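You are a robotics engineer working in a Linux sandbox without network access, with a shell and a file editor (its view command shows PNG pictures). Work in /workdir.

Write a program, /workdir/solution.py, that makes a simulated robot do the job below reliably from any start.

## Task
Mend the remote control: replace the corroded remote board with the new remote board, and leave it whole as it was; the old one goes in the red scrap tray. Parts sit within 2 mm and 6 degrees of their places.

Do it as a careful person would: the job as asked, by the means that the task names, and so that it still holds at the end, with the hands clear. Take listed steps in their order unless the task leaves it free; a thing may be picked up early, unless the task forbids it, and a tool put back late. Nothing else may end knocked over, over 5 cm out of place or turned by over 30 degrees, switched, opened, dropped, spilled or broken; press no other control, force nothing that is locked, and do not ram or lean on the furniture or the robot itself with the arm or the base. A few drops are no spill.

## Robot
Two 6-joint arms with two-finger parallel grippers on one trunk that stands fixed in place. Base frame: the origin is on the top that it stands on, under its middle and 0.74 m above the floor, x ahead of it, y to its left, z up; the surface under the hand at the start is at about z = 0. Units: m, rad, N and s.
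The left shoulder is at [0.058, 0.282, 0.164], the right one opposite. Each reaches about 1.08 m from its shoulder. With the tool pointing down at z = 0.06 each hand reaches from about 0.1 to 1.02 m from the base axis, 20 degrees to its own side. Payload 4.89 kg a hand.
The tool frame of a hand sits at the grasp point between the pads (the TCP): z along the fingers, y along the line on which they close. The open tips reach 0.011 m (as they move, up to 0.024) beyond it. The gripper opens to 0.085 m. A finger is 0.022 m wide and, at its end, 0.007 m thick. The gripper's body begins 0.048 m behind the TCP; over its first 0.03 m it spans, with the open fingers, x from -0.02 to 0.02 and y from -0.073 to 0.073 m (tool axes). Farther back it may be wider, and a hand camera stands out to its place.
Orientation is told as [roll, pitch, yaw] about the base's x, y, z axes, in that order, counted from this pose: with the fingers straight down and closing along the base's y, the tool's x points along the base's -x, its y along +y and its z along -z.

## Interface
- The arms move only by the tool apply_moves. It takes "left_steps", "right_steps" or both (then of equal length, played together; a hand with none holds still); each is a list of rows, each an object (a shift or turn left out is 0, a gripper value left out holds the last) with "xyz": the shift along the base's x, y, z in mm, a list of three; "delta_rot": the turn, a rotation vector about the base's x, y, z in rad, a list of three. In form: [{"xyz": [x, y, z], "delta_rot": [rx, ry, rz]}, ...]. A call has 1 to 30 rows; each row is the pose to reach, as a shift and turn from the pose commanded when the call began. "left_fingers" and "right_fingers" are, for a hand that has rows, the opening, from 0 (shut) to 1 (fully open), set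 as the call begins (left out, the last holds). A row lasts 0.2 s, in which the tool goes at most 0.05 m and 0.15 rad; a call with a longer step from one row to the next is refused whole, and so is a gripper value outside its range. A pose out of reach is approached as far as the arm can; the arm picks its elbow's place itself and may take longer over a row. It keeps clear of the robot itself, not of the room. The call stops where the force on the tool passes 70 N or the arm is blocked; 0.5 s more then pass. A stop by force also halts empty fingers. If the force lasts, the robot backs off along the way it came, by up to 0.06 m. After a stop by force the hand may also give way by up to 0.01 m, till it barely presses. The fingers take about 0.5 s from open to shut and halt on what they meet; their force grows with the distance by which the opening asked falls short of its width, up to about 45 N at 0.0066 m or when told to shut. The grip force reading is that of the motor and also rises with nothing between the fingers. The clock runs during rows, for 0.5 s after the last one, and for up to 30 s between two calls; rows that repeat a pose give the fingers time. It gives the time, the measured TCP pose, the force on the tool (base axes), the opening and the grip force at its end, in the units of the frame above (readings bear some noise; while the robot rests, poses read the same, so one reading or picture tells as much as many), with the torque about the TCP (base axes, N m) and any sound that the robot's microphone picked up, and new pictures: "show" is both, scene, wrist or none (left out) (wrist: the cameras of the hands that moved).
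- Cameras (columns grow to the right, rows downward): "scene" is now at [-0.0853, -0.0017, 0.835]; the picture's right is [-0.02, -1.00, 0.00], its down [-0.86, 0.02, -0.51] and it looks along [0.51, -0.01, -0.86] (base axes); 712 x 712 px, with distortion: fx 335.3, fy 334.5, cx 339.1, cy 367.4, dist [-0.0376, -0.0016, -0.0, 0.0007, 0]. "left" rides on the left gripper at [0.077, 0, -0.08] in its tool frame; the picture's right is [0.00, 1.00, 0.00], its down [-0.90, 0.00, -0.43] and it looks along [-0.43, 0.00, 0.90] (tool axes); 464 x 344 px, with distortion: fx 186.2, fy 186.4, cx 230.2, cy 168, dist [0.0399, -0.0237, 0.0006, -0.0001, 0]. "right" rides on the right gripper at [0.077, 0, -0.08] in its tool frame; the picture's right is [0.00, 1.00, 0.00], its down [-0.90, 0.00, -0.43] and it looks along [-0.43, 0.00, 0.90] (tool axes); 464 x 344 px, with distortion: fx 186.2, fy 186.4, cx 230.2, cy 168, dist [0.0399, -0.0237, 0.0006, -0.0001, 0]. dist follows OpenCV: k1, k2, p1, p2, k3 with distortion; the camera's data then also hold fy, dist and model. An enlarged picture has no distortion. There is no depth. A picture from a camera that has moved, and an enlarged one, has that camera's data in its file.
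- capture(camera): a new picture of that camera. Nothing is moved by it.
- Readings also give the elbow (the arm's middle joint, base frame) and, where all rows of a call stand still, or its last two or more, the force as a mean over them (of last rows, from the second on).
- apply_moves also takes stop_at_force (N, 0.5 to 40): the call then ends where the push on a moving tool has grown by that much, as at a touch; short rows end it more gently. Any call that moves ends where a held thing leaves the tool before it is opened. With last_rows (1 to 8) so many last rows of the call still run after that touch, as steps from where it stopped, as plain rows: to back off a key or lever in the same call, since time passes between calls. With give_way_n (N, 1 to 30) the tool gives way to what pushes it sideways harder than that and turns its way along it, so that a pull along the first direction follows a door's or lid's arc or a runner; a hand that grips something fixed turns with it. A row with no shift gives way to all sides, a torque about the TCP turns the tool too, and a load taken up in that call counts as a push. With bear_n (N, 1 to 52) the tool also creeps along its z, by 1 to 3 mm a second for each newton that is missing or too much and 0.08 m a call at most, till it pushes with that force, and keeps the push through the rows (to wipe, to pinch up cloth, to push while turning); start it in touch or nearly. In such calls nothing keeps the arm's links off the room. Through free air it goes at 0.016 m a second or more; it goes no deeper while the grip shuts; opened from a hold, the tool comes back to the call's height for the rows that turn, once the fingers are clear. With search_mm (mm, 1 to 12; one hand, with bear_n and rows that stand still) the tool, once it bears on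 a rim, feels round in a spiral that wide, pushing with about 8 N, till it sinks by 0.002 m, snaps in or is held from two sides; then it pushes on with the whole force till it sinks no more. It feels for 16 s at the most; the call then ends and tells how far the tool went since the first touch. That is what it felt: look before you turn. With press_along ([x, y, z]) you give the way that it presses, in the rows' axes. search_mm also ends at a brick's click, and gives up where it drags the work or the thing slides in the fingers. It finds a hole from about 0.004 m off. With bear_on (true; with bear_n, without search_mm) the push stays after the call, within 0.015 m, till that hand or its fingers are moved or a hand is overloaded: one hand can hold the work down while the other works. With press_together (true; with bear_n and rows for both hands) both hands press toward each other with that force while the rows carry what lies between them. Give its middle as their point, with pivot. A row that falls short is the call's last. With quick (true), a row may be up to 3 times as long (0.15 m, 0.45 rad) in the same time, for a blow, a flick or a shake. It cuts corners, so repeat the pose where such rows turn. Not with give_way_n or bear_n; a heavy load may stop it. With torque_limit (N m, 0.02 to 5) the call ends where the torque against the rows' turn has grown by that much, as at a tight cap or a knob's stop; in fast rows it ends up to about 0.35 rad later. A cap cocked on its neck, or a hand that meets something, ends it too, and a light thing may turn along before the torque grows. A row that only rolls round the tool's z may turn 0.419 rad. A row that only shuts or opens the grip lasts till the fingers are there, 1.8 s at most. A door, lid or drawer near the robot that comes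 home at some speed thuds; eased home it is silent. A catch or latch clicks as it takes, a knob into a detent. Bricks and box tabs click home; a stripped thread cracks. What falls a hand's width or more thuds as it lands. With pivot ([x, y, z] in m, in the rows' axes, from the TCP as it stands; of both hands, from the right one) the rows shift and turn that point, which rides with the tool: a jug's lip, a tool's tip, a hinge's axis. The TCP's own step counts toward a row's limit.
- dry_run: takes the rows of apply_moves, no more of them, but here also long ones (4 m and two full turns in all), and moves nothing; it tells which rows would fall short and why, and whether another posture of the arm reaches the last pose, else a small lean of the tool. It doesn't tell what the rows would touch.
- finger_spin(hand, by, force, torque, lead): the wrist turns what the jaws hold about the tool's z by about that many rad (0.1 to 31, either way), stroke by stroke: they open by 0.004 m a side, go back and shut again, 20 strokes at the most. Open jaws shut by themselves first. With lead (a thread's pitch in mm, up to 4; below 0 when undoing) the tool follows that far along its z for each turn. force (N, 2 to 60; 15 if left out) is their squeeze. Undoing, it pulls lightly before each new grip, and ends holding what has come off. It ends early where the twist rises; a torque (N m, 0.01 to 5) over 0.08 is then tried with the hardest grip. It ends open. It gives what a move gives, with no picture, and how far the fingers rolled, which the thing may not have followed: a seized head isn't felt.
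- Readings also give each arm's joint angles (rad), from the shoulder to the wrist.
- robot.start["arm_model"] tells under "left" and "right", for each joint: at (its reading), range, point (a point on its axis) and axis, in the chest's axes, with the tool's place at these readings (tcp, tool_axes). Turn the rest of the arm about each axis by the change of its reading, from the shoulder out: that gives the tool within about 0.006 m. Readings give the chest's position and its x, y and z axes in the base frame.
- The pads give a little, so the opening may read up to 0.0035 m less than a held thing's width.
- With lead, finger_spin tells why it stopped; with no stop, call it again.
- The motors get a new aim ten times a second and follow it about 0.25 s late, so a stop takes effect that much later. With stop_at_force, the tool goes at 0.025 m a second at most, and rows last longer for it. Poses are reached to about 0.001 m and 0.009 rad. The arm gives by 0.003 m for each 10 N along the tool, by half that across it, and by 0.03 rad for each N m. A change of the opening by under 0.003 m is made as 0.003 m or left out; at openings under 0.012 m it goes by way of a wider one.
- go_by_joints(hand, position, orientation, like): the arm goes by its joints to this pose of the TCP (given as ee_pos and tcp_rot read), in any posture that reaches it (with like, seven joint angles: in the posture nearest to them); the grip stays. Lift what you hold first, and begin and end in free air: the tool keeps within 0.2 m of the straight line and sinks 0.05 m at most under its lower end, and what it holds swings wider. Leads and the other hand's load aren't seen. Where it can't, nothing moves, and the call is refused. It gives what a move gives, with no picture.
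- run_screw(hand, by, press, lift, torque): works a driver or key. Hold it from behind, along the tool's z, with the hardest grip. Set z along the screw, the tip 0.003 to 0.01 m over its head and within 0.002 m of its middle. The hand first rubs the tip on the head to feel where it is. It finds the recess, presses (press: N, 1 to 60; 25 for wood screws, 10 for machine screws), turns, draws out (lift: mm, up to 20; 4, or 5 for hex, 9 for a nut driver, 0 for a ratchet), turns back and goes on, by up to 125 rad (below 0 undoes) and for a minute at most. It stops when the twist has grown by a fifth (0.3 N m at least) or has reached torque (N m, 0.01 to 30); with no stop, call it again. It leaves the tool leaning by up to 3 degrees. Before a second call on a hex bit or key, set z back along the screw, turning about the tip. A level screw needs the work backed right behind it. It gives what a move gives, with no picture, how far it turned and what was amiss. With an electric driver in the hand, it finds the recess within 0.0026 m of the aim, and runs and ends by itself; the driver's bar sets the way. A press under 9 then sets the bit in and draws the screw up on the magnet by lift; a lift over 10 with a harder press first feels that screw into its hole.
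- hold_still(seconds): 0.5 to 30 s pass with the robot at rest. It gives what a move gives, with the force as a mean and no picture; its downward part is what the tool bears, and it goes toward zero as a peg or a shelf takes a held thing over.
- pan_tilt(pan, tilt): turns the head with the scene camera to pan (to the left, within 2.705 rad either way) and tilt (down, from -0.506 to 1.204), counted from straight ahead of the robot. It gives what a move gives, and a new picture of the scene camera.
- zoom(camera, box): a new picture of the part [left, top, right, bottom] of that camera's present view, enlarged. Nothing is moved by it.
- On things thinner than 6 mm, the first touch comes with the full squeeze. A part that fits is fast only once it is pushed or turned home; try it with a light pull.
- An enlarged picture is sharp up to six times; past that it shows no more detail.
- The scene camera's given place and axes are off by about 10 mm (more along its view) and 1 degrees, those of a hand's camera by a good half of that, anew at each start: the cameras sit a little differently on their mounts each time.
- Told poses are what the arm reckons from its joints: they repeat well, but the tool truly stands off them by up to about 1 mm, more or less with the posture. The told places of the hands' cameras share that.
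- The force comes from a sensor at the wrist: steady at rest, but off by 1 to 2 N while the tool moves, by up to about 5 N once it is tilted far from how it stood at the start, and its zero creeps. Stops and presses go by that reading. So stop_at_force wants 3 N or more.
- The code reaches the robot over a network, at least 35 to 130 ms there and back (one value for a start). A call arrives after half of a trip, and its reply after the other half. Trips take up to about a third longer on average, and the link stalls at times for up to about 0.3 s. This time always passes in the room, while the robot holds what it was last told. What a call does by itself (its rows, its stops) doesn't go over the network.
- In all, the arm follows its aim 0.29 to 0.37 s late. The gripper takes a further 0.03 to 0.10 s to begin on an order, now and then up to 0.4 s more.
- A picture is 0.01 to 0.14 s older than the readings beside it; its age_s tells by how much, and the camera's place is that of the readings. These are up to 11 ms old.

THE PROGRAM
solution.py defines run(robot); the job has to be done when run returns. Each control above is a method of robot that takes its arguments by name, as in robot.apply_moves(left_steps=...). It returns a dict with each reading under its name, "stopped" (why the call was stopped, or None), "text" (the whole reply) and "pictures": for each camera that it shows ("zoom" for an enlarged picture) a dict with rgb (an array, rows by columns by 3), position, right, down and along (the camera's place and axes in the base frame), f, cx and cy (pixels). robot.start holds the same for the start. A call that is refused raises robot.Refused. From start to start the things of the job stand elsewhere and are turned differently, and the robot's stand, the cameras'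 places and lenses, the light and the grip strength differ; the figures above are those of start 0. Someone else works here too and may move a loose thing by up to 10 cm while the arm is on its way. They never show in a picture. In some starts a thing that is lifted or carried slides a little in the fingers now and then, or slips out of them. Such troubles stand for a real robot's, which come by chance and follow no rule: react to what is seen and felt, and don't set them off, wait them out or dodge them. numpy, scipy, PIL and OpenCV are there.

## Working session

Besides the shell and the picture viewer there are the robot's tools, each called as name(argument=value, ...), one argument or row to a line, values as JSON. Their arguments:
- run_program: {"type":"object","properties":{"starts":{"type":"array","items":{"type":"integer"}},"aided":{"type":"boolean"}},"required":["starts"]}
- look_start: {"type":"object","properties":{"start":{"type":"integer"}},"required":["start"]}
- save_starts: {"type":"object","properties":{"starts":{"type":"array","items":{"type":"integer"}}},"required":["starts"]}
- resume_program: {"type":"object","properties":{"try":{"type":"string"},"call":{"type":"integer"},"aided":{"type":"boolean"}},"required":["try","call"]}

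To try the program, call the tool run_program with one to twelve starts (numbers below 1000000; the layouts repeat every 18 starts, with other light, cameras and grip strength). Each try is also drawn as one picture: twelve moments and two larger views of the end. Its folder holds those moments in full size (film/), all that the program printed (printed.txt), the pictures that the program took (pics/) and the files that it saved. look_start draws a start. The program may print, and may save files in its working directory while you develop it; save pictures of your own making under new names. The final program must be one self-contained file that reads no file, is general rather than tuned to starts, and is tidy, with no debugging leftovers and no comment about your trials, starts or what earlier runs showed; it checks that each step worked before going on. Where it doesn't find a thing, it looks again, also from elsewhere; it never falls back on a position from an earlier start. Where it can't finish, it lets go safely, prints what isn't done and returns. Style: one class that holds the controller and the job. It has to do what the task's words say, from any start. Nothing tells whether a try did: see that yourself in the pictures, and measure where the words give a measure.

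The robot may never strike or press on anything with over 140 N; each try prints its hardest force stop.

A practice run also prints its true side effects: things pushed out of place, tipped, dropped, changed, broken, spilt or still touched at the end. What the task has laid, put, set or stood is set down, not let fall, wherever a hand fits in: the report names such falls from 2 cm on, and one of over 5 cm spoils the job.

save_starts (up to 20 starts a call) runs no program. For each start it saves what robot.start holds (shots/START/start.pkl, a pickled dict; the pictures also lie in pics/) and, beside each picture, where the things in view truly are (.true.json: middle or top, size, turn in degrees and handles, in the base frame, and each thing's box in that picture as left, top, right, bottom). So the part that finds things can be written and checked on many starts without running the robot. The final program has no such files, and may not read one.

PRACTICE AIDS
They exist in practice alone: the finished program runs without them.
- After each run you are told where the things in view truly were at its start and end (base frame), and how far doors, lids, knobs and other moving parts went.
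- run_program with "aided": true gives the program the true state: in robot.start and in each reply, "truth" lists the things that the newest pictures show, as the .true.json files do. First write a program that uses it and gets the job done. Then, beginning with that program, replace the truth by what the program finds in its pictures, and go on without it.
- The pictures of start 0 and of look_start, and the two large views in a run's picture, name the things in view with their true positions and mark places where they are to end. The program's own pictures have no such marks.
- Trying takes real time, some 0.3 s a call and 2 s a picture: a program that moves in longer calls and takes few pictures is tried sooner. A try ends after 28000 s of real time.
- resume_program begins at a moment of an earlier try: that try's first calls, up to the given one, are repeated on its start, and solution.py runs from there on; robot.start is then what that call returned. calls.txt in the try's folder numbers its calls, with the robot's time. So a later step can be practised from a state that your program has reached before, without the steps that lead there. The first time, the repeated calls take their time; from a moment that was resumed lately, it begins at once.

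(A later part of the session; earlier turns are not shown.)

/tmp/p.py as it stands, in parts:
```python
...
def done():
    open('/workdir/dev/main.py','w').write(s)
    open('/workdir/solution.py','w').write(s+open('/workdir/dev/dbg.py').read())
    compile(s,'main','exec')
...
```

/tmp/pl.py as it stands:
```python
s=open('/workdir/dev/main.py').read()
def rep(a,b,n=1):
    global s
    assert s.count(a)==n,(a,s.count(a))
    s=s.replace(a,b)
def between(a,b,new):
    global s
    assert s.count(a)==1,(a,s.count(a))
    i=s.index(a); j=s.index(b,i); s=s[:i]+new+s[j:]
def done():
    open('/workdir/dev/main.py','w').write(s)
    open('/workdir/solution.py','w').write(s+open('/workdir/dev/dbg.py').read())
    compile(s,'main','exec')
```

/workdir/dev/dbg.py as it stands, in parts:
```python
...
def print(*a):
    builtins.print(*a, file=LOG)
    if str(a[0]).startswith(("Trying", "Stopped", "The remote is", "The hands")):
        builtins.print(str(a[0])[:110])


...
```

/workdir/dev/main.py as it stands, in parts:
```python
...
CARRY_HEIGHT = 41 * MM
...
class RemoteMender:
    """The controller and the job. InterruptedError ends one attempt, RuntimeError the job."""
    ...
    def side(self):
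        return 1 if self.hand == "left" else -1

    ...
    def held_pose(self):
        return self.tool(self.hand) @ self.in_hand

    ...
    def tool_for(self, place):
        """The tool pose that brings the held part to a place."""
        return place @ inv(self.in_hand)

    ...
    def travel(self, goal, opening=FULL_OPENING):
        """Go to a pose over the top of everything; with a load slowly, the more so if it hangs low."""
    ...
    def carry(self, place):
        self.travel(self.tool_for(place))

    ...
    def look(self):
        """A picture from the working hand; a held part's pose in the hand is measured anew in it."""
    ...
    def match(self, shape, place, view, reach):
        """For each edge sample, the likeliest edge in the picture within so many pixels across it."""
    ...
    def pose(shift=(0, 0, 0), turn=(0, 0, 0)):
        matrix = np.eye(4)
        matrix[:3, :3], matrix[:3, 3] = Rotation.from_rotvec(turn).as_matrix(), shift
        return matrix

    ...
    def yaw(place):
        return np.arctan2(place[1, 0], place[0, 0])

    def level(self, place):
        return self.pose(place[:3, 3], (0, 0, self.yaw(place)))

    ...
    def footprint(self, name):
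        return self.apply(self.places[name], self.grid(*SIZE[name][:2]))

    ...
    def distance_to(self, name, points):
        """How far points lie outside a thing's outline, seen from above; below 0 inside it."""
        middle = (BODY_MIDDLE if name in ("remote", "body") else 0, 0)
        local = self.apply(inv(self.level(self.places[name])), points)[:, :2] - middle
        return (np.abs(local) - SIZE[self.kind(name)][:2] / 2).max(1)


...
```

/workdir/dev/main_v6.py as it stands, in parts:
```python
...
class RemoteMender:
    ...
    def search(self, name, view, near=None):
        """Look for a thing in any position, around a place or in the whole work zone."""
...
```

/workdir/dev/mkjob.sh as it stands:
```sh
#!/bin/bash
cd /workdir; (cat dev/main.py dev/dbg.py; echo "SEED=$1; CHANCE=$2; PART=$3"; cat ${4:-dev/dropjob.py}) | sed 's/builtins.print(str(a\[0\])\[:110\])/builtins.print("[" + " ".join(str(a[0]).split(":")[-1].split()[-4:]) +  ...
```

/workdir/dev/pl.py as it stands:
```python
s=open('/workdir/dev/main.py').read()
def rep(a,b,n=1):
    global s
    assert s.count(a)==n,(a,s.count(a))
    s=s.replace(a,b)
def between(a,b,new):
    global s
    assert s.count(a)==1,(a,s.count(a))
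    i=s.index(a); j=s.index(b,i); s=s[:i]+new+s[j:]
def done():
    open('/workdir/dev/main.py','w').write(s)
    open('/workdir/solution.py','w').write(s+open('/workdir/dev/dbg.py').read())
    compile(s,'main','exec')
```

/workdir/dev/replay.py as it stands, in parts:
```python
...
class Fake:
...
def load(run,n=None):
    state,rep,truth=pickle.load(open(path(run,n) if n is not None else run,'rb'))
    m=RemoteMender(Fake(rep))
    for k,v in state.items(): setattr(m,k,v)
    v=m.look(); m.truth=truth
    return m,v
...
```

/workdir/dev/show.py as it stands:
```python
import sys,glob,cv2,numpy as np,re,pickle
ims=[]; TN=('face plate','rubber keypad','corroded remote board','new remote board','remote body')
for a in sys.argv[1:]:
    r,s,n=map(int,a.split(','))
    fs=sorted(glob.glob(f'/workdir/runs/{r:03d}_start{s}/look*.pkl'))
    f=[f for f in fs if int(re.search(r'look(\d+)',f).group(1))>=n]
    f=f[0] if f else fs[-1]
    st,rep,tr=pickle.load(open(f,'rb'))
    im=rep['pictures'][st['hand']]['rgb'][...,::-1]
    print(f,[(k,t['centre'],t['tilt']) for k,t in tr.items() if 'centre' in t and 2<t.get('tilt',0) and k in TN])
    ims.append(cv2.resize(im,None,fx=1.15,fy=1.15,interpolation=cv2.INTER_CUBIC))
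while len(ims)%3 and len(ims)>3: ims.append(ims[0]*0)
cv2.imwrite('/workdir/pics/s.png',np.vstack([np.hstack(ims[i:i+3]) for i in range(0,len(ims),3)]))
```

```bash
cd /workdir; grep -E "^  #(9[6-9]|10[0-2]|11[4-9]) " runs/068_start14/log.txt | cut -c1-220; cat > /tmp/a.py <<'E'
import pickle,glob
last=None
for f in sorted(glob.glob('/workdir/runs/068_start13/look*.pkl')):
    st,rep,tr=pickle.load(open(f,'rb'))
    c=tr.get('remote control leaflet',{}).get('centre')
    if c!=last: print(f[-11:],c, rep['left_ee_pos'],rep['left_tcp_rot'],st['held']); last=c
print(tr['remote control leaflet'])
E
python3 /tmp/a.py
```

```text
  #96 165s l n5 [0.3004, 0.0064, 0.0586] [0.004, 0.0, -1.534] F[0.4, 0.5, 0.3] w0.0397 g0.1 {'stop_at_force': 7} 
  #97 166s l n1 [0.3003, 0.0064, 0.0586] [0.004, 0.0, -1.534] F[0.4, 0.5, 0.2] w0.0397 g0.0 {'show': 'wrist'} 
  #98 167s l n3 [0.3004, 0.0063, 0.0531] [0.004, 0.0, -1.534] F[0.4, 0.8, 0.5] w0.0397 g0.1 {'stop_at_force': 7} 
  #99 169s l n4 [0.3004, 0.0062, 0.0534] [0.002, -0.002, -1.534] F[0.7, 0.2, 0.2] w0.0319 g31.0 {'left_fingers': 0.283} 
  #100 170s l n4 [0.3004, 0.0062, 0.0535] [0.002, -0.002, -1.534] F[0.5, 0.6, 0.3] w0.0319 g31.1 {'left_fingers': 0.188} 
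  #101 172s l n4 [0.3004, 0.0062, 0.0534] [0.004, -0.002, -1.534] F[0.9, 0.2, 0.0] w0.0391 g0.1 {'left_fingers': 0.462} 
  #102 174s l n5 [0.3005, 0.006, 0.0803] [0.004, -0.002, -1.534] F[0.8, 0.1, -0.2] w0.0391 g0.0  
  #114 189s l n1 [0.3005, 0.0061, 0.0586] [0.0, -0.002, -1.527] F[1.0, 0.1, 0.7] w0.0397 g0.0 {'show': 'wrist'} 
  #115 190s l n3 [0.3007, 0.0058, 0.0531] [0.0, -0.002, -1.527] F[0.4, -0.1, 0.3] w0.0397 g0.1 {'stop_at_force': 7} 
  #116 192s l n4 [0.3007, 0.0058, 0.0536] [0.0, -0.002, -1.527] F[0.4, 0.1, 0.8] w0.0248 g3.4 {'left_fingers': 0.283} 
  #117 194s l n4 [0.3005, 0.0062, 0.0623] [0.0, -0.002, -1.527] F[0.5, 0.5, -0.5] w0.0248 g2.8  
  #118 195s l n4 [0.3004, 0.0062, 0.0622] [0.0, -0.002, -1.527] F[0.6, 0.8, -0.5] w0.0189 g13.6 {'left_fingers': 0.188} 
  #119 196s l n1 [0.3004, 0.0062, 0.0622] [0.0, -0.002, -1.527] F[0.6, 0.3, -0.5] w0.0189 g13.6 {'show': 'wrist'} 
look012.pkl [0.506, 0.125, 0.133] [0.2908, -0.2345, 0.0895] [0.0, -0.002, -1.934] None
look309.pkl [0.51, 0.126, 0.133] [0.3632, 0.1604, 0.0737] [-0.005, 0.005, -0.51] face plate
{'name': 'remote control leaflet', 'centre': [0.51, 0.126, 0.133], 'size': [0.42, 0.193, 0.265], 'yaw': -91.0, 'tilt': 0, 'foot_top_z': [0.0, 0.265]}
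```

```bash
cd /workdir; cp dev/main.py dev/main_v7.py; cat dev/dropjob.py; dev/mkjob.sh 71 1 '["old board","new board","face plate","keypad"]'
```

```text
class Dropper(Dbg):
    def move(self, hand, goal, speed=0.18, **options):
        start = self.aims[hand]
        shift, turn = self.way(start, goal)
        if (self.held and hand == self.hand and norm(shift[:2]) > 0.05 and self.left > 0
                and self.held in PART and self.dropped != self.held and self.rng.random() < CHANCE):
            f = self.rng.random()
            mid = self.pose(start[:3, 3] + f * shift, f * turn)
            mid[:3, :3] = mid[:3, :3] @ start[:3, :3]
            super().move(hand, mid, speed)
            self.left -= 1
            self.dropped = self.held
            builtins.print(f"<{self.held} {f:.2f} #{self.robot.n}>", end=" ")
            print(f"DROP {self.held}")
            self.set_fingers(hand, self.grip.width + 0.006)
            self.check_grip()
        return super().move(hand, goal, speed, **options)


def run(robot):
    m = Dropper(Spy(robot))
    m.rng = np.random.default_rng(int(robot.start["pictures"]["scene"]["rgb"].sum()) % 100000 + SEED)
    m.left, m.dropped = 6, None
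    m.mend()
```

run_program(
  starts=[18,19,20,22,24,26,28,30,32,33,34,35],
  aided=true,
)

```text
start 18: the program ran to its end; ended at 771 s after 476 calls; force stops 0; side effects: none; picture: runs/069_start18/film.png
truly, at the start (base frame, m): remote body middle [0.224, 0.053, 0.02], turned -93.0 degrees; new remote board middle [0.362, -0.109, 0.016], turned -91.0 degrees; rubber keypad middle [0.225, 0.073, 0.032], turned -93.0 degrees; face plate middle [0.225, 0.073, 0.026], turned -93.0 degrees; red scrap tray top [0.335, 0.116, 0.011], turned -8.0 degrees; remote control leaflet middle [0.573, 0.038, 0.133], turned -91.0 degrees; scrap tray middle [0.335, 0.116, 0.016], turned 172.0 degrees
truly, at the end (base frame, m): remote body middle [0.208, 0.05, 0.02], turned -84.0 degrees; new remote board middle [0.206, 0.069, 0.026], turned -84.0 degrees; rubber keypad middle [0.251, -0.079, 0.024], turned -91.0 degrees; face plate middle [0.211, -0.121, 0.013], turned -91.0 degrees; corroded remote board middle [0.356, 0.117, 0.012], turned -92.0 degrees; red scrap tray top [0.356, 0.117, 0.011], turned -2.0 degrees; blue t-shirt middle [0.454, 0.701, 0.046], its own corners (two of the hem, then the upper outer ends) [[0.411, 0.603, 0.002], [0.43, 0.635, 0.001], [0.494, 0.605, 0.03], [0.479, 0.605, 0.004]], the middle of its top edge [0.475, 0.76, 0.079], 13% lying open
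<face plate 0.31 #75> <keypad 0.20 #159> <old board 0.42 #245> [be pushed clear first.] [MADE ROOM] <new board 0.72 #367> <keypad 0.19 #426> [cannot find the keypad.]

start 19: the program ran to its end; ended at 749 s after 456 calls; force stops 0; side effects: none; picture: runs/069_start19/film.png
truly, at the start (base frame, m): remote body middle [0.338, 0.059, 0.02], turned -130.0 degrees; new remote board middle [0.386, -0.205, 0.016], turned -98.0 degrees; rubber keypad middle [0.351, 0.074, 0.032], turned -130.0 degrees; face plate middle [0.351, 0.074, 0.026], turned -130.0 degrees; red scrap tray top [0.381, 0.22, 0.011], turned 82.0 degrees; remote control leaflet middle [0.625, 0.015, 0.133], turned -90.0 degrees; scrap tray middle [0.381, 0.22, 0.016], turned -98.0 degrees
truly, at the end (base frame, m): remote body middle [0.326, 0.069, 0.02], turned -132.0 degrees; new remote board middle [0.34, 0.083, 0.026], turned -132.0 degrees; rubber keypad middle [0.34, 0.083, 0.032], turned -132.0 degrees; face plate middle [0.34, 0.083, 0.026], turned -132.0 degrees; corroded remote board middle [0.379, 0.213, 0.012], turned -13.0 degrees; red scrap tray top [0.381, 0.22, 0.011], turned 82.0 degrees; blue t-shirt middle [0.504, 0.651, 0.046], its own corners (two of the hem, then the upper outer ends) [[0.461, 0.553, 0.002], [0.48, 0.585, 0.001], [0.544, 0.555, 0.03], [0.529, 0.555, 0.004]], the middle of its top edge [0.525, 0.71, 0.079], 13% lying open; scrap tray middle [0.381, 0.22, 0.016], turned -98.0 degrees
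<face plate 0.87 #71> <keypad 0.41 #146> <old board 0.97 #206> <new board 0.77 #234> [MADE ROOM] <keypad 0.27 #307> [sit in its place.] <face plate 0.43 #403> [in the scrap tray.]

start 20: the program ran to its end; ended at 800 s after 469 calls; force stops 0; side effects: none; picture: runs/069_start20/film.png
truly, at the start (base frame, m): remote body middle [0.237, 0.111, 0.02], turned -45.0 degrees; new remote board middle [0.338, -0.135, 0.016], turned -87.0 degrees; rubber keypad middle [0.223, 0.126, 0.032], turned -45.0 degrees; face plate middle [0.223, 0.126, 0.026], turned -45.0 degrees; red scrap tray top [0.252, 0.281, 0.011], turned 93.0 degrees; remote control leaflet middle [0.516, 0.052, 0.133], turned -88.0 degrees; blue t-shirt middle [0.404, 0.701, 0.046], its own corners (two of the hem, then the upper outer ends) [[0.361, 0.603, 0.002], [0.38, 0.635, 0.001], [0.444, 0.605, 0.03], [0.429, 0.605, 0.004]], the middle of its top edge [0.425, 0.76, 0.079], 13% lying open; job board middle [0.253, 0.071, 0.008], turned -87.0 degrees; scrap tray middle [0.252, 0.281, 0.016], turned -87.0 degrees
truly, at the end (base frame, m): remote body middle [0.236, 0.11, 0.02], turned -45.0 degrees; new remote board middle [0.222, 0.124, 0.026], turned -45.0 degrees; rubber keypad middle [0.222, 0.124, 0.032], turned -45.0 degrees; face plate middle [0.222, 0.124, 0.026], turned -45.0 degrees; corroded remote board middle [0.25, 0.271, 0.012], turned -5.0 degrees; red scrap tray top [0.252, 0.281, 0.011], turned 93.0 degrees; blue t-shirt middle [0.404, 0.701, 0.046], its own corners (two of the hem, then the upper outer ends) [[0.361, 0.603, 0.002], [0.38, 0.635, 0.001], [0.444, 0.605, 0.03], [0.429, 0.605, 0.004]], the middle of its top edge [0.425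, 0.76, 0.079], 13% lying open; scrap tray middle [0.252, 0.281, 0.016], turned -87.0 degrees
<face plate 0.96 #69> <keypad 0.20 #152> <old board 0.89 #242> <new board 0.14 #273> [needed a better grip.] <keypad 0.88 #357> <face plate 0.19 #415> [in the scrap tray.]

start 22: the program ran to its end; ended at 552 s after 327 calls; force stops 0; side effects: none; picture: runs/069_start22/film.png
truly, at the start (base frame, m): remote body middle [0.238, 0.082, 0.02], turned -91.0 degrees; new remote board middle [0.378, -0.075, 0.016], turned -87.0 degrees; rubber keypad middle [0.238, 0.102, 0.032], turned -91.0 degrees; face plate middle [0.238, 0.102, 0.026], turned -91.0 degrees; red scrap tray top [0.291, 0.341, 0.011], turned 93.0 degrees; remote control leaflet middle [0.573, 0.079, 0.133], turned -91.0 degrees; job board middle [0.292, 0.13, 0.008], turned -87.0 degrees; scrap tray middle [0.291, 0.341, 0.016], turned -87.0 degrees; blue t-shirt middle [0.454, 0.751, 0.046], its own corners (two of the hem, then the upper outer ends) [[0.411, 0.653, 0.002], [0.43, 0.685, 0.001], [0.494, 0.655, 0.03], [0.479, 0.655, 0.004]], the middle of its top edge [0.475, 0.81, 0.079], 13% lying open
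truly, at the end (base frame, m): remote body middle [0.239, 0.082, 0.02], turned -91.0 degrees; new remote board middle [0.24, 0.102, 0.026], turned -91.0 degrees; rubber keypad middle [0.27, -0.04, 0.025], turned -89.0 degrees; face plate middle [0.231, -0.098, 0.013], turned -87.0 degrees; corroded remote board middle [0.288, 0.322, 0.012], turned 4.0 degrees; red scrap tray top [0.291, 0.341, 0.011], turned 93.0 degrees; scrap tray middle [0.291, 0.341, 0.016], turned -87.0 degrees; remote control leaflet middle [0.573, 0.079, 0.133], turned -91.0 degrees; blue t-shirt middle [0.454, 0.751, 0.046], its own corners (two of the hem, then the upper outer ends) [[0.411, 0.653, 0.002], [0.43, 0.685, 0.001], [0.494, 0.655, 0.03], [0.479, 0.655, 0.004]], the middle of its top edge [0.475, 0.81, 0.079], 13% lying open
<face plate 0.08 #75> <keypad 0.91 #152> <old board 0.89 #212> <new board 0.88 #240> <keypad 0.25 #297> [cannot find the keypad.]

start 24: the program ran to its end; ended at 941 s after 557 calls; force stops 0; side effects: none; picture: runs/069_start24/film.png
truly, at the start (base frame, m): remote body middle [0.332, -0.004, 0.02], turned -103.0 degrees; new remote board middle [0.406, -0.196, 0.016], turned -90.0 degrees; rubber keypad middle [0.337, 0.016, 0.032], turned -103.0 degrees; face plate middle [0.337, 0.016, 0.026], turned -103.0 degrees; red scrap tray top [0.342, 0.224, 0.011], turned 90.0 degrees; remote control leaflet middle [0.598, 0.077, 0.133], turned -85.0 degrees; scrap tray middle [0.342, 0.224, 0.016], turned -90.0 degrees; blue t-shirt middle [0.504, 0.651, 0.046], its own corners (two of the hem, then the upper outer ends) [[0.461, 0.553, 0.002], [0.48, 0.585, 0.001], [0.544, 0.555, 0.03], [0.529, 0.555, 0.004]], the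 middle of its top edge [0.525, 0.71, 0.079], 13% lying open; job board middle [0.332, 0.014, 0.008], turned -90.0 degrees
truly, at the end (base frame, m): remote body middle [0.33, -0.002, 0.02], turned -101.0 degrees; new remote board middle [0.334, 0.017, 0.026], turned -101.0 degrees; rubber keypad middle [0.334, 0.017, 0.032], turned -102.0 degrees; face plate middle [0.334, 0.018, 0.026], turned -102.0 degrees; corroded remote board middle [0.342, 0.224, 0.012], turned 0.0 degrees; red scrap tray top [0.342, 0.224, 0.011], turned 90.0 degrees; blue t-shirt middle [0.504, 0.651, 0.046], its own corners (two of the hem, then the upper outer ends) [[0.461, 0.553, 0.002], [0.48, 0.585, 0.001], [0.544, 0.555, 0.03], [0.529, 0.555, 0.004]], the middle of its top edge [0.525, 0.71, 0.079], 13% lying open; scrap tray middle [0.342, 0.224, 0.016], turned -90.0 degrees; remote control leaflet middle [0.598, 0.077, 0.133], turned -85.0 degrees
<face plate 0.47 #70> <keypad 0.13 #150> <old board 0.57 #212> <new board 0.56 #286> [needed a better grip.] <keypad 0.51 #375> [longer where it was.] [longer where it was.] [longer where it was.] [be pushed clear first.] <face plate 0.77 #502> [in the scrap tray.]

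start 26: the program ran to its end; ended at 1165 s after 770 calls; force stops 0; side effects: none; picture: runs/069_start26/film.png
truly, at the start (base frame, m): remote body middle [0.259, -0.012, 0.02], turned -90.0 degrees; new remote board middle [0.396, -0.209, 0.016], turned -94.0 degrees; rubber keypad middle [0.259, 0.008, 0.032], turned -90.0 degrees; face plate middle [0.259, 0.008, 0.026], turned -90.0 degrees; red scrap tray top [0.36, 0.214, 0.011], turned 86.0 degrees; remote control leaflet middle [0.625, -0.076, 0.133], turned -90.0 degrees; scrap tray middle [0.36, 0.214, 0.016], turned -94.0 degrees; job board middle [0.336, 0.006, 0.008], turned -94.0 degrees
truly, at the end (base frame, m): remote body middle [0.274, 0.07, 0.02], turned -101.0 degrees; new remote board middle [0.278, 0.089, 0.026], turned -101.0 degrees; rubber keypad middle [0.278, 0.089, 0.032], turned -101.0 degrees; face plate middle [0.278, 0.089, 0.026], turned -102.0 degrees; corroded remote board middle [0.354, 0.2, 0.012], turned -4.0 degrees; red scrap tray top [0.36, 0.214, 0.011], turned 86.0 degrees; blue t-shirt middle [0.504, 0.651, 0.046], its own corners (two of the hem, then the upper outer ends) [[0.461, 0.553, 0.002], [0.48, 0.585, 0.001], [0.544, 0.555, 0.03], [0.529, 0.555, 0.004]], the middle of its top edge [0.525, 0.71, 0.079], 13% lying open; scrap tray middle [0.36, 0.214, 0.016], turned -94.0 degrees
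<face plate 0.41 #70> <keypad 0.40 #157> <old board 0.92 #220> <new board 0.09 #252> [needed a better grip.] <keypad 0.04 #338> [needed a better grip.] [needed a better grip.] [needed a better grip.] <face plate 0.86 #482> [stopped on its way.] [stopped on its way.] [stopped on its way.] [something on its way.] [something on its way.] [something on its way.] [something on its way.] [something on its way.] [something on its way.] [something on its way.] [something on its way.] [something on its way.] [stopped on its way.] [be pushed clear first.] [in the scrap tray.]

start 28: the program ran to its end; ended at 743 s after 451 calls; force stops 0; side effects: none; picture: runs/069_start28/film.png
truly, at the start (base frame, m): remote body middle [0.328, 0.01, 0.02], turned -87.0 degrees; new remote board middle [0.427, -0.192, 0.016], turned -91.0 degrees; rubber keypad middle [0.327, 0.03, 0.032], turned -87.0 degrees; face plate middle [0.327, 0.03, 0.026], turned -87.0 degrees; red scrap tray top [0.367, 0.228, 0.011], turned 89.0 degrees; remote control leaflet middle [0.616, -0.061, 0.133], turned -90.0 degrees; scrap tray middle [0.367, 0.228, 0.016], turned -91.0 degrees; job board middle [0.354, 0.019, 0.008], turned -91.0 degrees
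truly, at the end (base frame, m): remote body middle [0.331, 0.012, 0.02], turned -87.0 degrees; new remote board middle [0.33, 0.032, 0.026], turned -87.0 degrees; rubber keypad middle [0.33, 0.031, 0.032], turned -87.0 degrees; face plate middle [0.33, 0.031, 0.026], turned -87.0 degrees; corroded remote board middle [0.367, 0.229, 0.012], turned -1.0 degrees; red scrap tray top [0.367, 0.228, 0.011], turned 89.0 degrees; blue t-shirt middle [0.504, 0.651, 0.046], its own corners (two of the hem, then the upper outer ends) [[0.461, 0.553, 0.002], [0.48, 0.585, 0.001], [0.544, 0.555, 0.03], [0.529, 0.555, 0.004]], the middle of its top edge [0.525, 0.71, 0.079], 13% lying open; scrap tray middle [0.367, 0.228, 0.016], turned -91.0 degrees
<face plate 0.54 #72> <keypad 0.47 #149> <old board 0.65 #208> <new board 0.78 #280> <keypad 0.18 #337> <face plate 0.05 #399> [in the scrap tray.]

start 30: the program ran to its end; ended at 189 s after 100 calls; force stops 0; side effects: none; picture: runs/069_start30/film.png
truly, at the start (base frame, m): remote body middle [0.335, -0.053, 0.02], turned -66.0 degrees; new remote board middle [0.442, -0.197, 0.016], turned -85.0 degrees; rubber keypad middle [0.326, -0.035, 0.032], turned -66.0 degrees; face plate middle [0.326, -0.035, 0.026], turned -66.0 degrees; red scrap tray top [0.344, 0.216, 0.011], turned 95.0 degrees; remote control leaflet middle [0.62, 0.07, 0.133], turned -91.0 degrees; scrap tray middle [0.344, 0.216, 0.016], turned -85.0 degrees; job board middle [0.35, 0.006, 0.008], turned -85.0 degrees
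truly, at the end (base frame, m): remote body middle [0.332, -0.054, 0.02], turned -66.0 degrees; new remote board middle [0.442, -0.197, 0.016], turned -85.0 degrees; rubber keypad middle [0.324, -0.036, 0.032], turned -66.0 degrees; face plate middle [0.356, -0.029, 0.029], turned -62.0 degrees; corroded remote board middle [0.324, -0.036, 0.026], turned -66.0 degrees; red scrap tray top [0.344, 0.216, 0.011], turned 95.0 degrees; blue t-shirt middle [0.504, 0.651, 0.046], its own corners (two of the hem, then the upper outer ends) [[0.461, 0.553, 0.002], [0.48, 0.585, 0.001], [0.544, 0.555, 0.03], [0.529, 0.555, 0.004]], the middle of its top edge [0.525, 0.71, 0.079], 13% lying open; scrap tray middle [0.344, 0.216, 0.016], turned -85.0 degrees; remote control leaflet middle [0.62, 0.07, 0.133], turned -91.0 degrees
<face plate 0.21 #71> [find the face plate.]

start 32: the program ran to its end; ended at 1052 s after 628 calls; force stops 0; side effects: none; picture: runs/069_start32/film.png
truly, at the start (base frame, m): remote body middle [0.299, -0.008, 0.02], turned -88.0 degrees; new remote board middle [0.444, -0.156, 0.016], turned -86.0 degrees; rubber keypad middle [0.298, 0.012, 0.032], turned -88.0 degrees; face plate middle [0.298, 0.012, 0.026], turned -88.0 degrees; red scrap tray top [0.347, 0.258, 0.011], turned 94.0 degrees; remote control leaflet middle [0.617, 0.072, 0.133], turned -89.0 degrees; scrap tray middle [0.347, 0.258, 0.016], turned -86.0 degrees; job board middle [0.353, 0.048, 0.008], turned -86.0 degrees
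truly, at the end (base frame, m): remote body middle [0.293, -0.01, 0.02], turned -84.0 degrees; new remote board middle [0.291, 0.009, 0.026], turned -84.0 degrees; rubber keypad middle [0.291, 0.01, 0.032], turned -84.0 degrees; face plate middle [0.291, 0.01, 0.026], turned -84.0 degrees; corroded remote board middle [0.348, 0.258, 0.012], turned 5.0 degrees; red scrap tray top [0.348, 0.258, 0.011], turned 94.0 degrees; scrap tray middle [0.348, 0.258, 0.016], turned -86.0 degrees; blue t-shirt middle [0.504, 0.701, 0.046], its own corners (two of the hem, then the upper outer ends) [[0.461, 0.603, 0.002], [0.48, 0.635, 0.001], [0.544, 0.605, 0.03], [0.529, 0.605, 0.004]], the middle of its top edge [0.525, 0.76, 0.079], 13% lying open; remote control leaflet middle [0.617, 0.072, 0.133], turned -89.0 degrees
<face plate 0.24 #77> <keypad 0.13 #155> <old board 0.28 #216> [on the old board.] [on the old board.] [on the old board.] [be pushed clear first.] [MADE ROOM] [needed a better grip.] <new board 0.01 #456> <keypad 0.76 #510> <face plate 0.75 #570> [in the scrap tray.]

start 33: the program ran to its end; ended at 790 s after 518 calls; force stops 0; side effects: none; picture: runs/069_start33/film.png
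truly, at the start (base frame, m): remote body middle [0.324, 0.004, 0.02], turned -123.0 degrees; new remote board middle [0.405, -0.195, 0.016], turned -95.0 degrees; rubber keypad middle [0.334, 0.02, 0.032], turned -123.0 degrees; face plate middle [0.334, 0.02, 0.026], turned -123.0 degrees; red scrap tray top [0.376, 0.229, 0.011], turned 85.0 degrees; remote control leaflet middle [0.617, 0.009, 0.133], turned -93.0 degrees; scrap tray middle [0.376, 0.229, 0.016], turned -95.0 degrees; job board middle [0.348, 0.02, 0.008], turned -95.0 degrees
truly, at the end (base frame, m): remote body middle [0.322, 0.003, 0.02], turned -123.0 degrees; new remote board middle [0.333, 0.019, 0.026], turned -123.0 degrees; rubber keypad middle [0.333, 0.02, 0.032], turned -123.0 degrees; face plate middle [0.333, 0.02, 0.026], turned -122.0 degrees; corroded remote board middle [0.375, 0.214, 0.012], turned -3.0 degrees; red scrap tray top [0.376, 0.229, 0.011], turned 85.0 degrees; blue t-shirt middle [0.504, 0.651, 0.046], its own corners (two of the hem, then the upper outer ends) [[0.461, 0.553, 0.002], [0.48, 0.585, 0.001], [0.544, 0.555, 0.03], [0.529, 0.555, 0.004]], the middle of its top edge [0.525, 0.71, 0.079], 13% lying open; scrap tray middle [0.376, 0.229, 0.016], turned -95.0 degrees
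<face plate 0.46 #67> <keypad 0.07 #143> <old board 0.89 #232> <new board 0.15 #260> [needed a better grip.] [needed a better grip.] <keypad 0.40 #374> <face plate 0.40 #456> [in the scrap tray.]

start 34: the program ran to its end; ended at 1833 s after 1221 calls; force stops 0; side effects: none; picture: runs/069_start34/film.png
truly, at the start (base frame, m): remote body middle [0.313, 0.115, 0.02], turned -62.0 degrees; new remote board middle [0.346, -0.143, 0.016], turned -92.0 degrees; rubber keypad middle [0.304, 0.133, 0.032], turned -62.0 degrees; face plate middle [0.304, 0.133, 0.026], turned -62.0 degrees; red scrap tray top [0.292, 0.278, 0.011], turned 88.0 degrees; remote control leaflet middle [0.556, -0.015, 0.133], turned -87.0 degrees; blue t-shirt middle [0.454, 0.701, 0.046], its own corners (two of the hem, then the upper outer ends) [[0.411, 0.603, 0.002], [0.43, 0.635, 0.001], [0.494, 0.605, 0.03], [0.479, 0.605, 0.004]], the middle of its top edge [0.475, 0.76, 0.079], 13% lying open; scrap tray middle [0.292, 0.278, 0.016], turned -92.0 degrees; job board middle [0.277, 0.068, 0.008], turned -92.0 degrees
truly, at the end (base frame, m): remote body middle [0.314, 0.116, 0.02], turned -62.0 degrees; new remote board middle [0.305, 0.133, 0.026], turned -62.0 degrees; rubber keypad middle [0.305, 0.133, 0.032], turned -62.0 degrees; face plate middle [0.289, 0.07, 0.032], turned -67.0 degrees; corroded remote board middle [0.293, 0.278, 0.012], turned -2.0 degrees; red scrap tray top [0.292, 0.278, 0.011], turned 88.0 degrees; blue t-shirt middle [0.454, 0.701, 0.046], its own corners (two of the hem, then the upper outer ends) [[0.411, 0.603, 0.002], [0.43, 0.635, 0.001], [0.494, 0.605, 0.03], [0.479, 0.605, 0.004]], the middle of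 its top edge [0.475, 0.76, 0.079], 13% lying open; scrap tray middle [0.292, 0.278, 0.016], turned -92.0 degrees
<face plate 0.47 #74> <keypad 0.83 #157> [something on its way.] [something on its way.] [something on its way.] [be pushed clear first.] <old board 0.61 #299> [something on its way.] [something on its way.] [something on its way.] <new board 0.07 #429> <keypad 0.83 #485> [close on the keypad.] [close on the keypad.] [close on the keypad.] [be pushed clear first.] [be pushed clear first.] [needed a better grip.] <face plate 0.87 #689> [be pushed clear first.] [be pushed clear first.] [be pushed clear first.] [be pushed clear first.] [be pushed clear first.] [be pushed clear first.] [be pushed clear first.] [be pushed clear first.] [be pushed clear first.] [be pushed clear first.] [be pushed clear first.] [be pushed clear first.] [be pushed clear first.] [be pushed clear first.] [be pushed clear first.] [be pushed clear first.] [be pushed clear first.] [be pushed clear first.] [be pushed clear first.] [the face plate on.]

start 35: the program ran to its end; ended at 1538 s after 989 calls; force stops 0; side effects: none; picture: runs/069_start35/film.png
truly, at the start (base frame, m): remote body middle [0.329, -0.027, 0.02], turned -79.0 degrees; new remote board middle [0.437, -0.195, 0.016], turned -88.0 degrees; rubber keypad middle [0.325, -0.008, 0.032], turned -79.0 degrees; face plate middle [0.325, -0.008, 0.026], turned -79.0 degrees; red scrap tray top [0.356, 0.222, 0.011], turned 92.0 degrees; remote control leaflet middle [0.603, 0.001, 0.133], turned -89.0 degrees; scrap tray middle [0.356, 0.222, 0.016], turned -88.0 degrees; job board middle [0.354, 0.012, 0.008], turned -88.0 degrees
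truly, at the end (base frame, m): remote body middle [0.327, -0.028, 0.02], turned -78.0 degrees; new remote board middle [0.323, -0.008, 0.026], turned -78.0 degrees; rubber keypad middle [0.323, -0.008, 0.032], turned -78.0 degrees; face plate middle [0.292, -0.082, 0.032], turned -81.0 degrees; corroded remote board middle [0.356, 0.221, 0.012], turned 2.0 degrees; red scrap tray top [0.356, 0.222, 0.011], turned 92.0 degrees; blue t-shirt middle [0.504, 0.651, 0.046], its own corners (two of the hem, then the upper outer ends) [[0.461, 0.553, 0.002], [0.48, 0.585, 0.001], [0.544, 0.555, 0.03], [0.529, 0.555, 0.004]], the middle of its top edge [0.525, 0.71, 0.079], 13% lying open; scrap tray middle [0.356, 0.222, 0.016], turned -88.0 degrees
<face plate 0.49 #71> <keypad 0.66 #159> <old board 0.49 #224> <new board 0.02 #302> <keypad 0.25 #359> <face plate 0.72 #413> [be pushed clear first.] [be pushed clear first.] [be pushed clear first.] [be pushed clear first.] [be pushed clear first.] [be pushed clear first.] [be pushed clear first.] [be pushed clear first.] [be pushed clear first.] [be pushed clear first.] [be pushed clear first.] [be pushed clear first.] [be pushed clear first.] [be pushed clear first.] [be pushed clear first.] [be pushed clear first.] [be pushed clear first.] [be pushed clear first.] [be pushed clear first.] [the face plate on.]
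```

```bash
cd /workdir; python3 dev/show.py 69,18,430 69,22,301 69,30,75 69,34,695 69,35,419 69,26,488
```

```text
/workdir/runs/069_start18/look432.pkl [('rubber keypad', [0.251, -0.079, 0.024], 113)]
/workdir/runs/069_start22/look303.pkl [('rubber keypad', [0.27, -0.04, 0.025], 103)]
/workdir/runs/069_start30/look077.pkl [('face plate', [0.356, -0.029, 0.029], 46)]
/workdir/runs/069_start34/look1009.pkl [('face plate', [0.289, 0.07, 0.032], 90)]
/workdir/runs/069_start35/look419.pkl [('face plate', [0.292, -0.082, 0.032], 90)]
/workdir/runs/069_start26/look488.pkl [('face plate', [0.258, -0.041, 0.038], 3)]
```

View /workdir/pics/s.png

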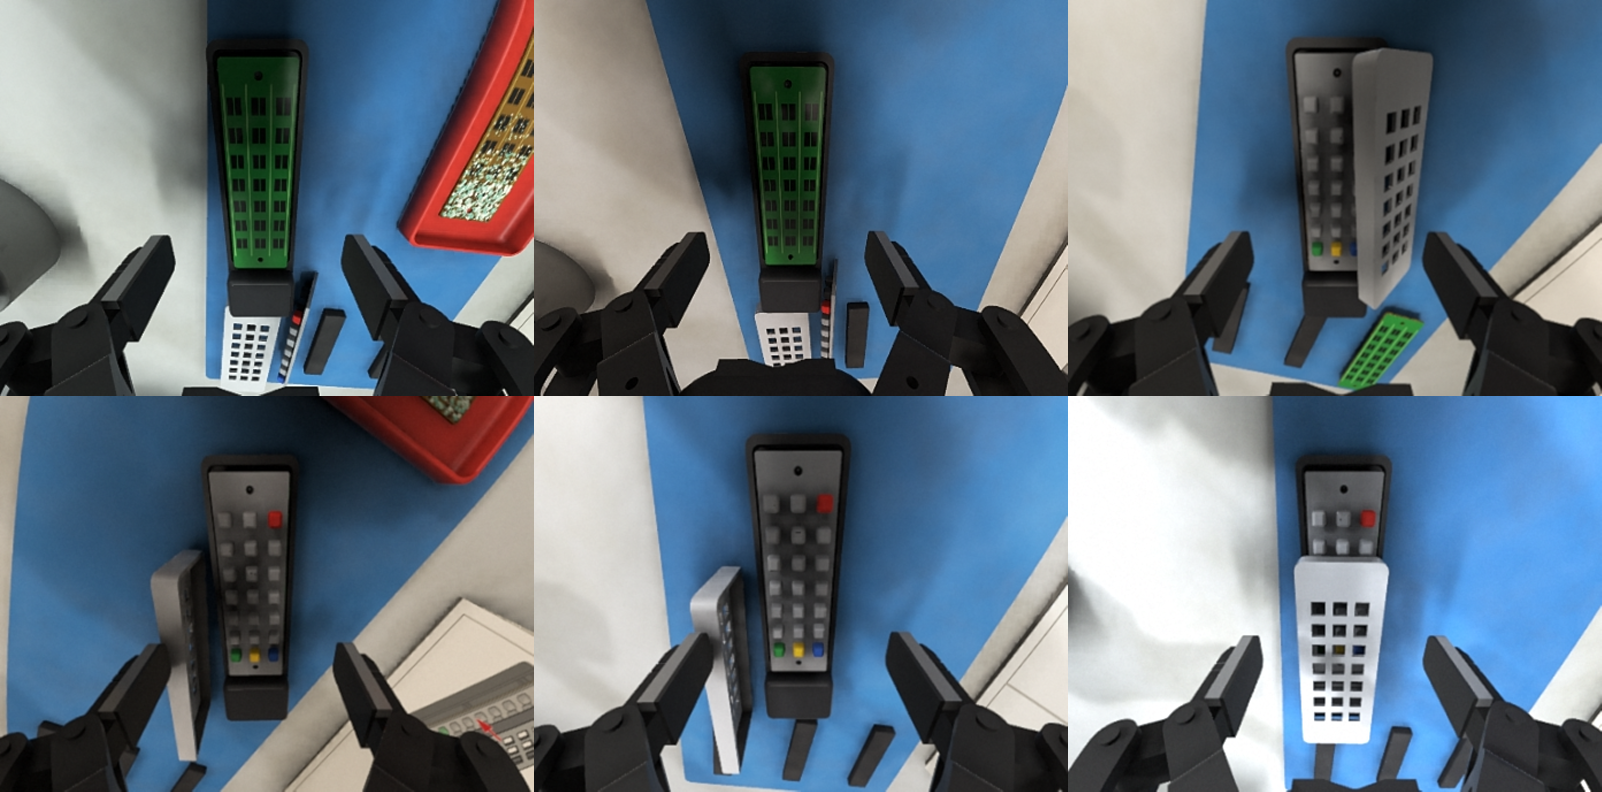

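```bash
cd /workdir; cat > dev/dropstat.py <<'E'
import glob,re,pickle,sys,collections,numpy as np
TN = {"face plate": "face plate", "keypad": "rubber keypad","old board": "corroded remote board", "new board": "new remote board"}
rows=[]
lo,hi=int(sys.argv[1]),int(sys.argv[2])
for d in sorted(glob.glob('runs/0*_start*')):
    r=int(d[5:8])
    if not lo<=r<=hi: continue
    try: L=open(d+'/log.txt').read().split('\n')
    except: continue
    looks=sorted((int(re.search(r'look(\d+)',f).group(1)),f) for f in glob.glob(d+'/look*.pkl'))
    n=0; step=''; drops=[]
    for l in L:
        m=re.match(r'  #(\d+)',l)
        if m: n=int(m.group(1))
        if l.startswith('====='): step=l[6:]
        if l.startswith('DROP'): drops.append([l[5:],n,step])
    stopped=any(l.startswith('Stopped') for l in L)
    for k,(name,n,step) in enumerate(drops):
        f=[f for i,f in looks if i>n+2]
        if not f: continue
        st,rep,tr=pickle.load(open(f[0],'rb'))
        t=tr.get(TN[name])
        if t: rows.append((d[5:],name,step[:12],n,t['tilt'],stopped and k==len(drops)-1))
print(len(rows),'drops',sum(r[5] for r in rows),'failed')
bins=[0,4,15,30,42,65,125,181]
for name in TN:
    print(name.ljust(11),[f"{sum(1 for r in rows if r[1]==name and a<=r[4]<b and r[5])}/{sum(1 for r in rows if r[1]==name and a<=r[4]<b)}" for a,b in zip(bins,bins[1:])])
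print(bins)
for r in rows:
    if r[4]>=42 or r[5]: print(r)
E
python3 dev/dropstat.py 56 69; for r in 038 055 065 067 068; do grep -l "slipped out" runs/${r}_start*/{printed,log}.txt 2>/dev/null | sed 's/\/[a-z]*.txt//' | sort -u | tr '\n' ' '; echo; done
```

```text
236 drops 20 failed
face plate  ['2/33', '0/16', '0/15', '0/10', '1/1', '2/2', '0/0']
keypad      ['0/25', '0/32', '2/13', '0/1', '0/0', '2/2', '4/4']
old board   ['1/19', '1/10', '1/11', '0/0', '0/0', '0/0', '0/0']
new board   ['2/11', '1/16', '0/13', '0/1', '0/0', '0/0', '1/1']
[0, 4, 15, 30, 42, 65, 125, 181]
('056_start19', 'new board', 'fit the new ', 212, 180, True)
('056_start26', 'face plate', 'snap the fac', 590, 1, True)
('056_start27', 'keypad', 'fit the keyp', 297, 180, True)
('056_start31', 'old board', 'put the old ', 205, 0, True)
('056_start32', 'face plate', 'snap the fac', 365, 0, True)
('060_start18', 'keypad', 'fit the keyp', 331, 161, True)
('060_start20', 'old board', 'put the old ', 211, 21, True)
('060_start30', 'new board', 'fit the new ', 239, 13, True)
('060_start31', 'new board', 'fit the new ', 278, 0, True)
('060_start33', 'keypad', 'fit the keyp', 354, 180, True)
('061_start20', 'keypad', 'fit the keyp', 289, 175, True)
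('061_start27', 'old board', 'put the old ', 201, 14, True)
('061_start29', 'keypad', 'fit the keyp', 333, 15, True)
('061_start31', 'keypad', 'take the key', 148, 24, True)
('061_start33', 'new board', 'fit the new ', 273, 2, True)
('069_start18', 'keypad', 'fit the keyp', 426, 113, True)
('069_start22', 'keypad', 'fit the keyp', 297, 103, True)
('069_start30', 'face plate', 'take the fac', 71, 46, True)
('069_start34', 'face plate', 'snap the fac', 689, 90, True)
('069_start35', 'face plate', 'snap the fac', 413, 90, True)
runs/038_start24 runs/038_start26 runs/038_start27 
runs/055_start68 
runs/065_start74 runs/065_start78 
runs/067_start27 
runs/068_start1 runs/068_start11 
```

```bash
cd /workdir; cat > /tmp/a.py <<'E'
exec(open('/workdir/dev/replay.py').read())
import re
for d,name,n in [('056_start19','new board',212),('056_start27','keypad',297),('060_start18','keypad',331),('060_start33','keypad',354),('061_start20','keypad',289),('069_start18','keypad',426),('069_start22','keypad',297),('069_start30','face plate',71),('069_start34','face plate',689),('069_start35','face plate',413)]:
    looks=sorted((int(re.search(r'look(\d+)',f).group(1)),f) for f in glob.glob('runs/'+d+'/look*.pkl'))
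    f=[f for i,f in looks if i>n+2][0]
    st,rep,tr=pickle.load(open(f,'rb'))
    m=RemoteMender(Fake(rep)); m.places=st['places']
    p=st['places'][name]
    out=[]
    for o in st['places']:
        if o in (name,'job board'): continue
        if m.distance_to(o,m.footprint(name)).min()<0:
            rel=inv(m.level(st['places'][o]))@p
            out.append((o,np.round(rel[:2,3]*1000).tolist(),round(np.degrees(m.yaw(rel)))))
    print(d,name,out)
E
python3 /tmp/a.py
```

```text
056_start19 new board [('body', [45.0, 28.0], 4)]
056_start27 keypad [('new board', [53.0, 22.0], 4), ('body', [53.0, 22.0], 4)]
060_start18 keypad [('new board', [89.0, 32.0], 1), ('body', [90.0, 31.0], 0), ('face plate', [-103.0, 36.0], -1)]
060_start33 keypad [('new board', [60.0, 27.0], 7), ('body', [60.0, 27.0], 7)]
061_start20 keypad [('rest 0', [-87.0, -25.0], 25)]
069_start18 keypad [('rest 2', [-30.0, -15.0], 1)]
069_start22 keypad [('rest 1', [-40.0, -15.0], -1)]
069_start30 face plate [('body', [3.0, 18.0], -4), ('keypad', [3.0, 18.0], -4), ('old board', [3.0, 18.0], -4)]
069_start34 face plate [('new board', [51.0, -21.0], -4), ('body', [51.0, -21.0], -4), ('keypad', [51.0, -20.0], -4)]
069_start35 face plate [('new board', [68.0, -21.0], -3), ('body', [68.0, -22.0], -3), ('keypad', [68.0, -22.0], -3)]
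```

```bash
cd /workdir; cat dev/pl.py - > /tmp/p.py <<'E'
rep('''    def carry(self, place):
        self.travel(self.tool_for(place))
''','''    def carry(self, place):
        """A load goes aslant to the body and the rests: one that falls along an edge rolls over."""
        here = self.held_pose()
        if norm((place - here)[:2, 3]) > 0.05:
            slants = self.yaw(self.places["body"]) + self.side() * np.pi * np.array([0.25, 0.75])
            slant = next(turn for turn in slants if abs(np.sin(turn - self.yaw(self.places["job board"]))) > 0.45)
            for spot in (here, place):
                self.travel(self.tool_for(self.pose((*spot[:2, 3], self.floor + CARRY_HEIGHT), (0, 0, slant))))
        self.travel(self.tool_for(place))
''')
done()
E
python3 /tmp/p.py
python3 - <<'E'
s=open('/workdir/dev/dropjob.py').read()
s=s.replace('''        if (self.held and hand == self.hand and norm(shift[:2]) > 0.05 and self.left > 0
                and self.held in PART and self.dropped != self.held and self.rng.random() < CHANCE):''','''        far = norm(shift[:2]) > 0.05
        if (self.held and hand == self.hand and (far or norm(turn) > 0.4) and self.left > 0 and speed != 0.09
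                and self.held in PART and self.dropped != self.held and self.rng.random() < (CHANCE if far else 0.2)):''')
s=s.replace('''<{self.held} {f:.2f} #''','''<{self.held} {'' if far else 'r'}{f:.2f} #''')
open('/workdir/dev/dropjob.py','w').write(s)
E
dev/mkjob.sh 72 0.9 '["old board","new board","face plate","keypad"]'
```

```text
(no output)
```

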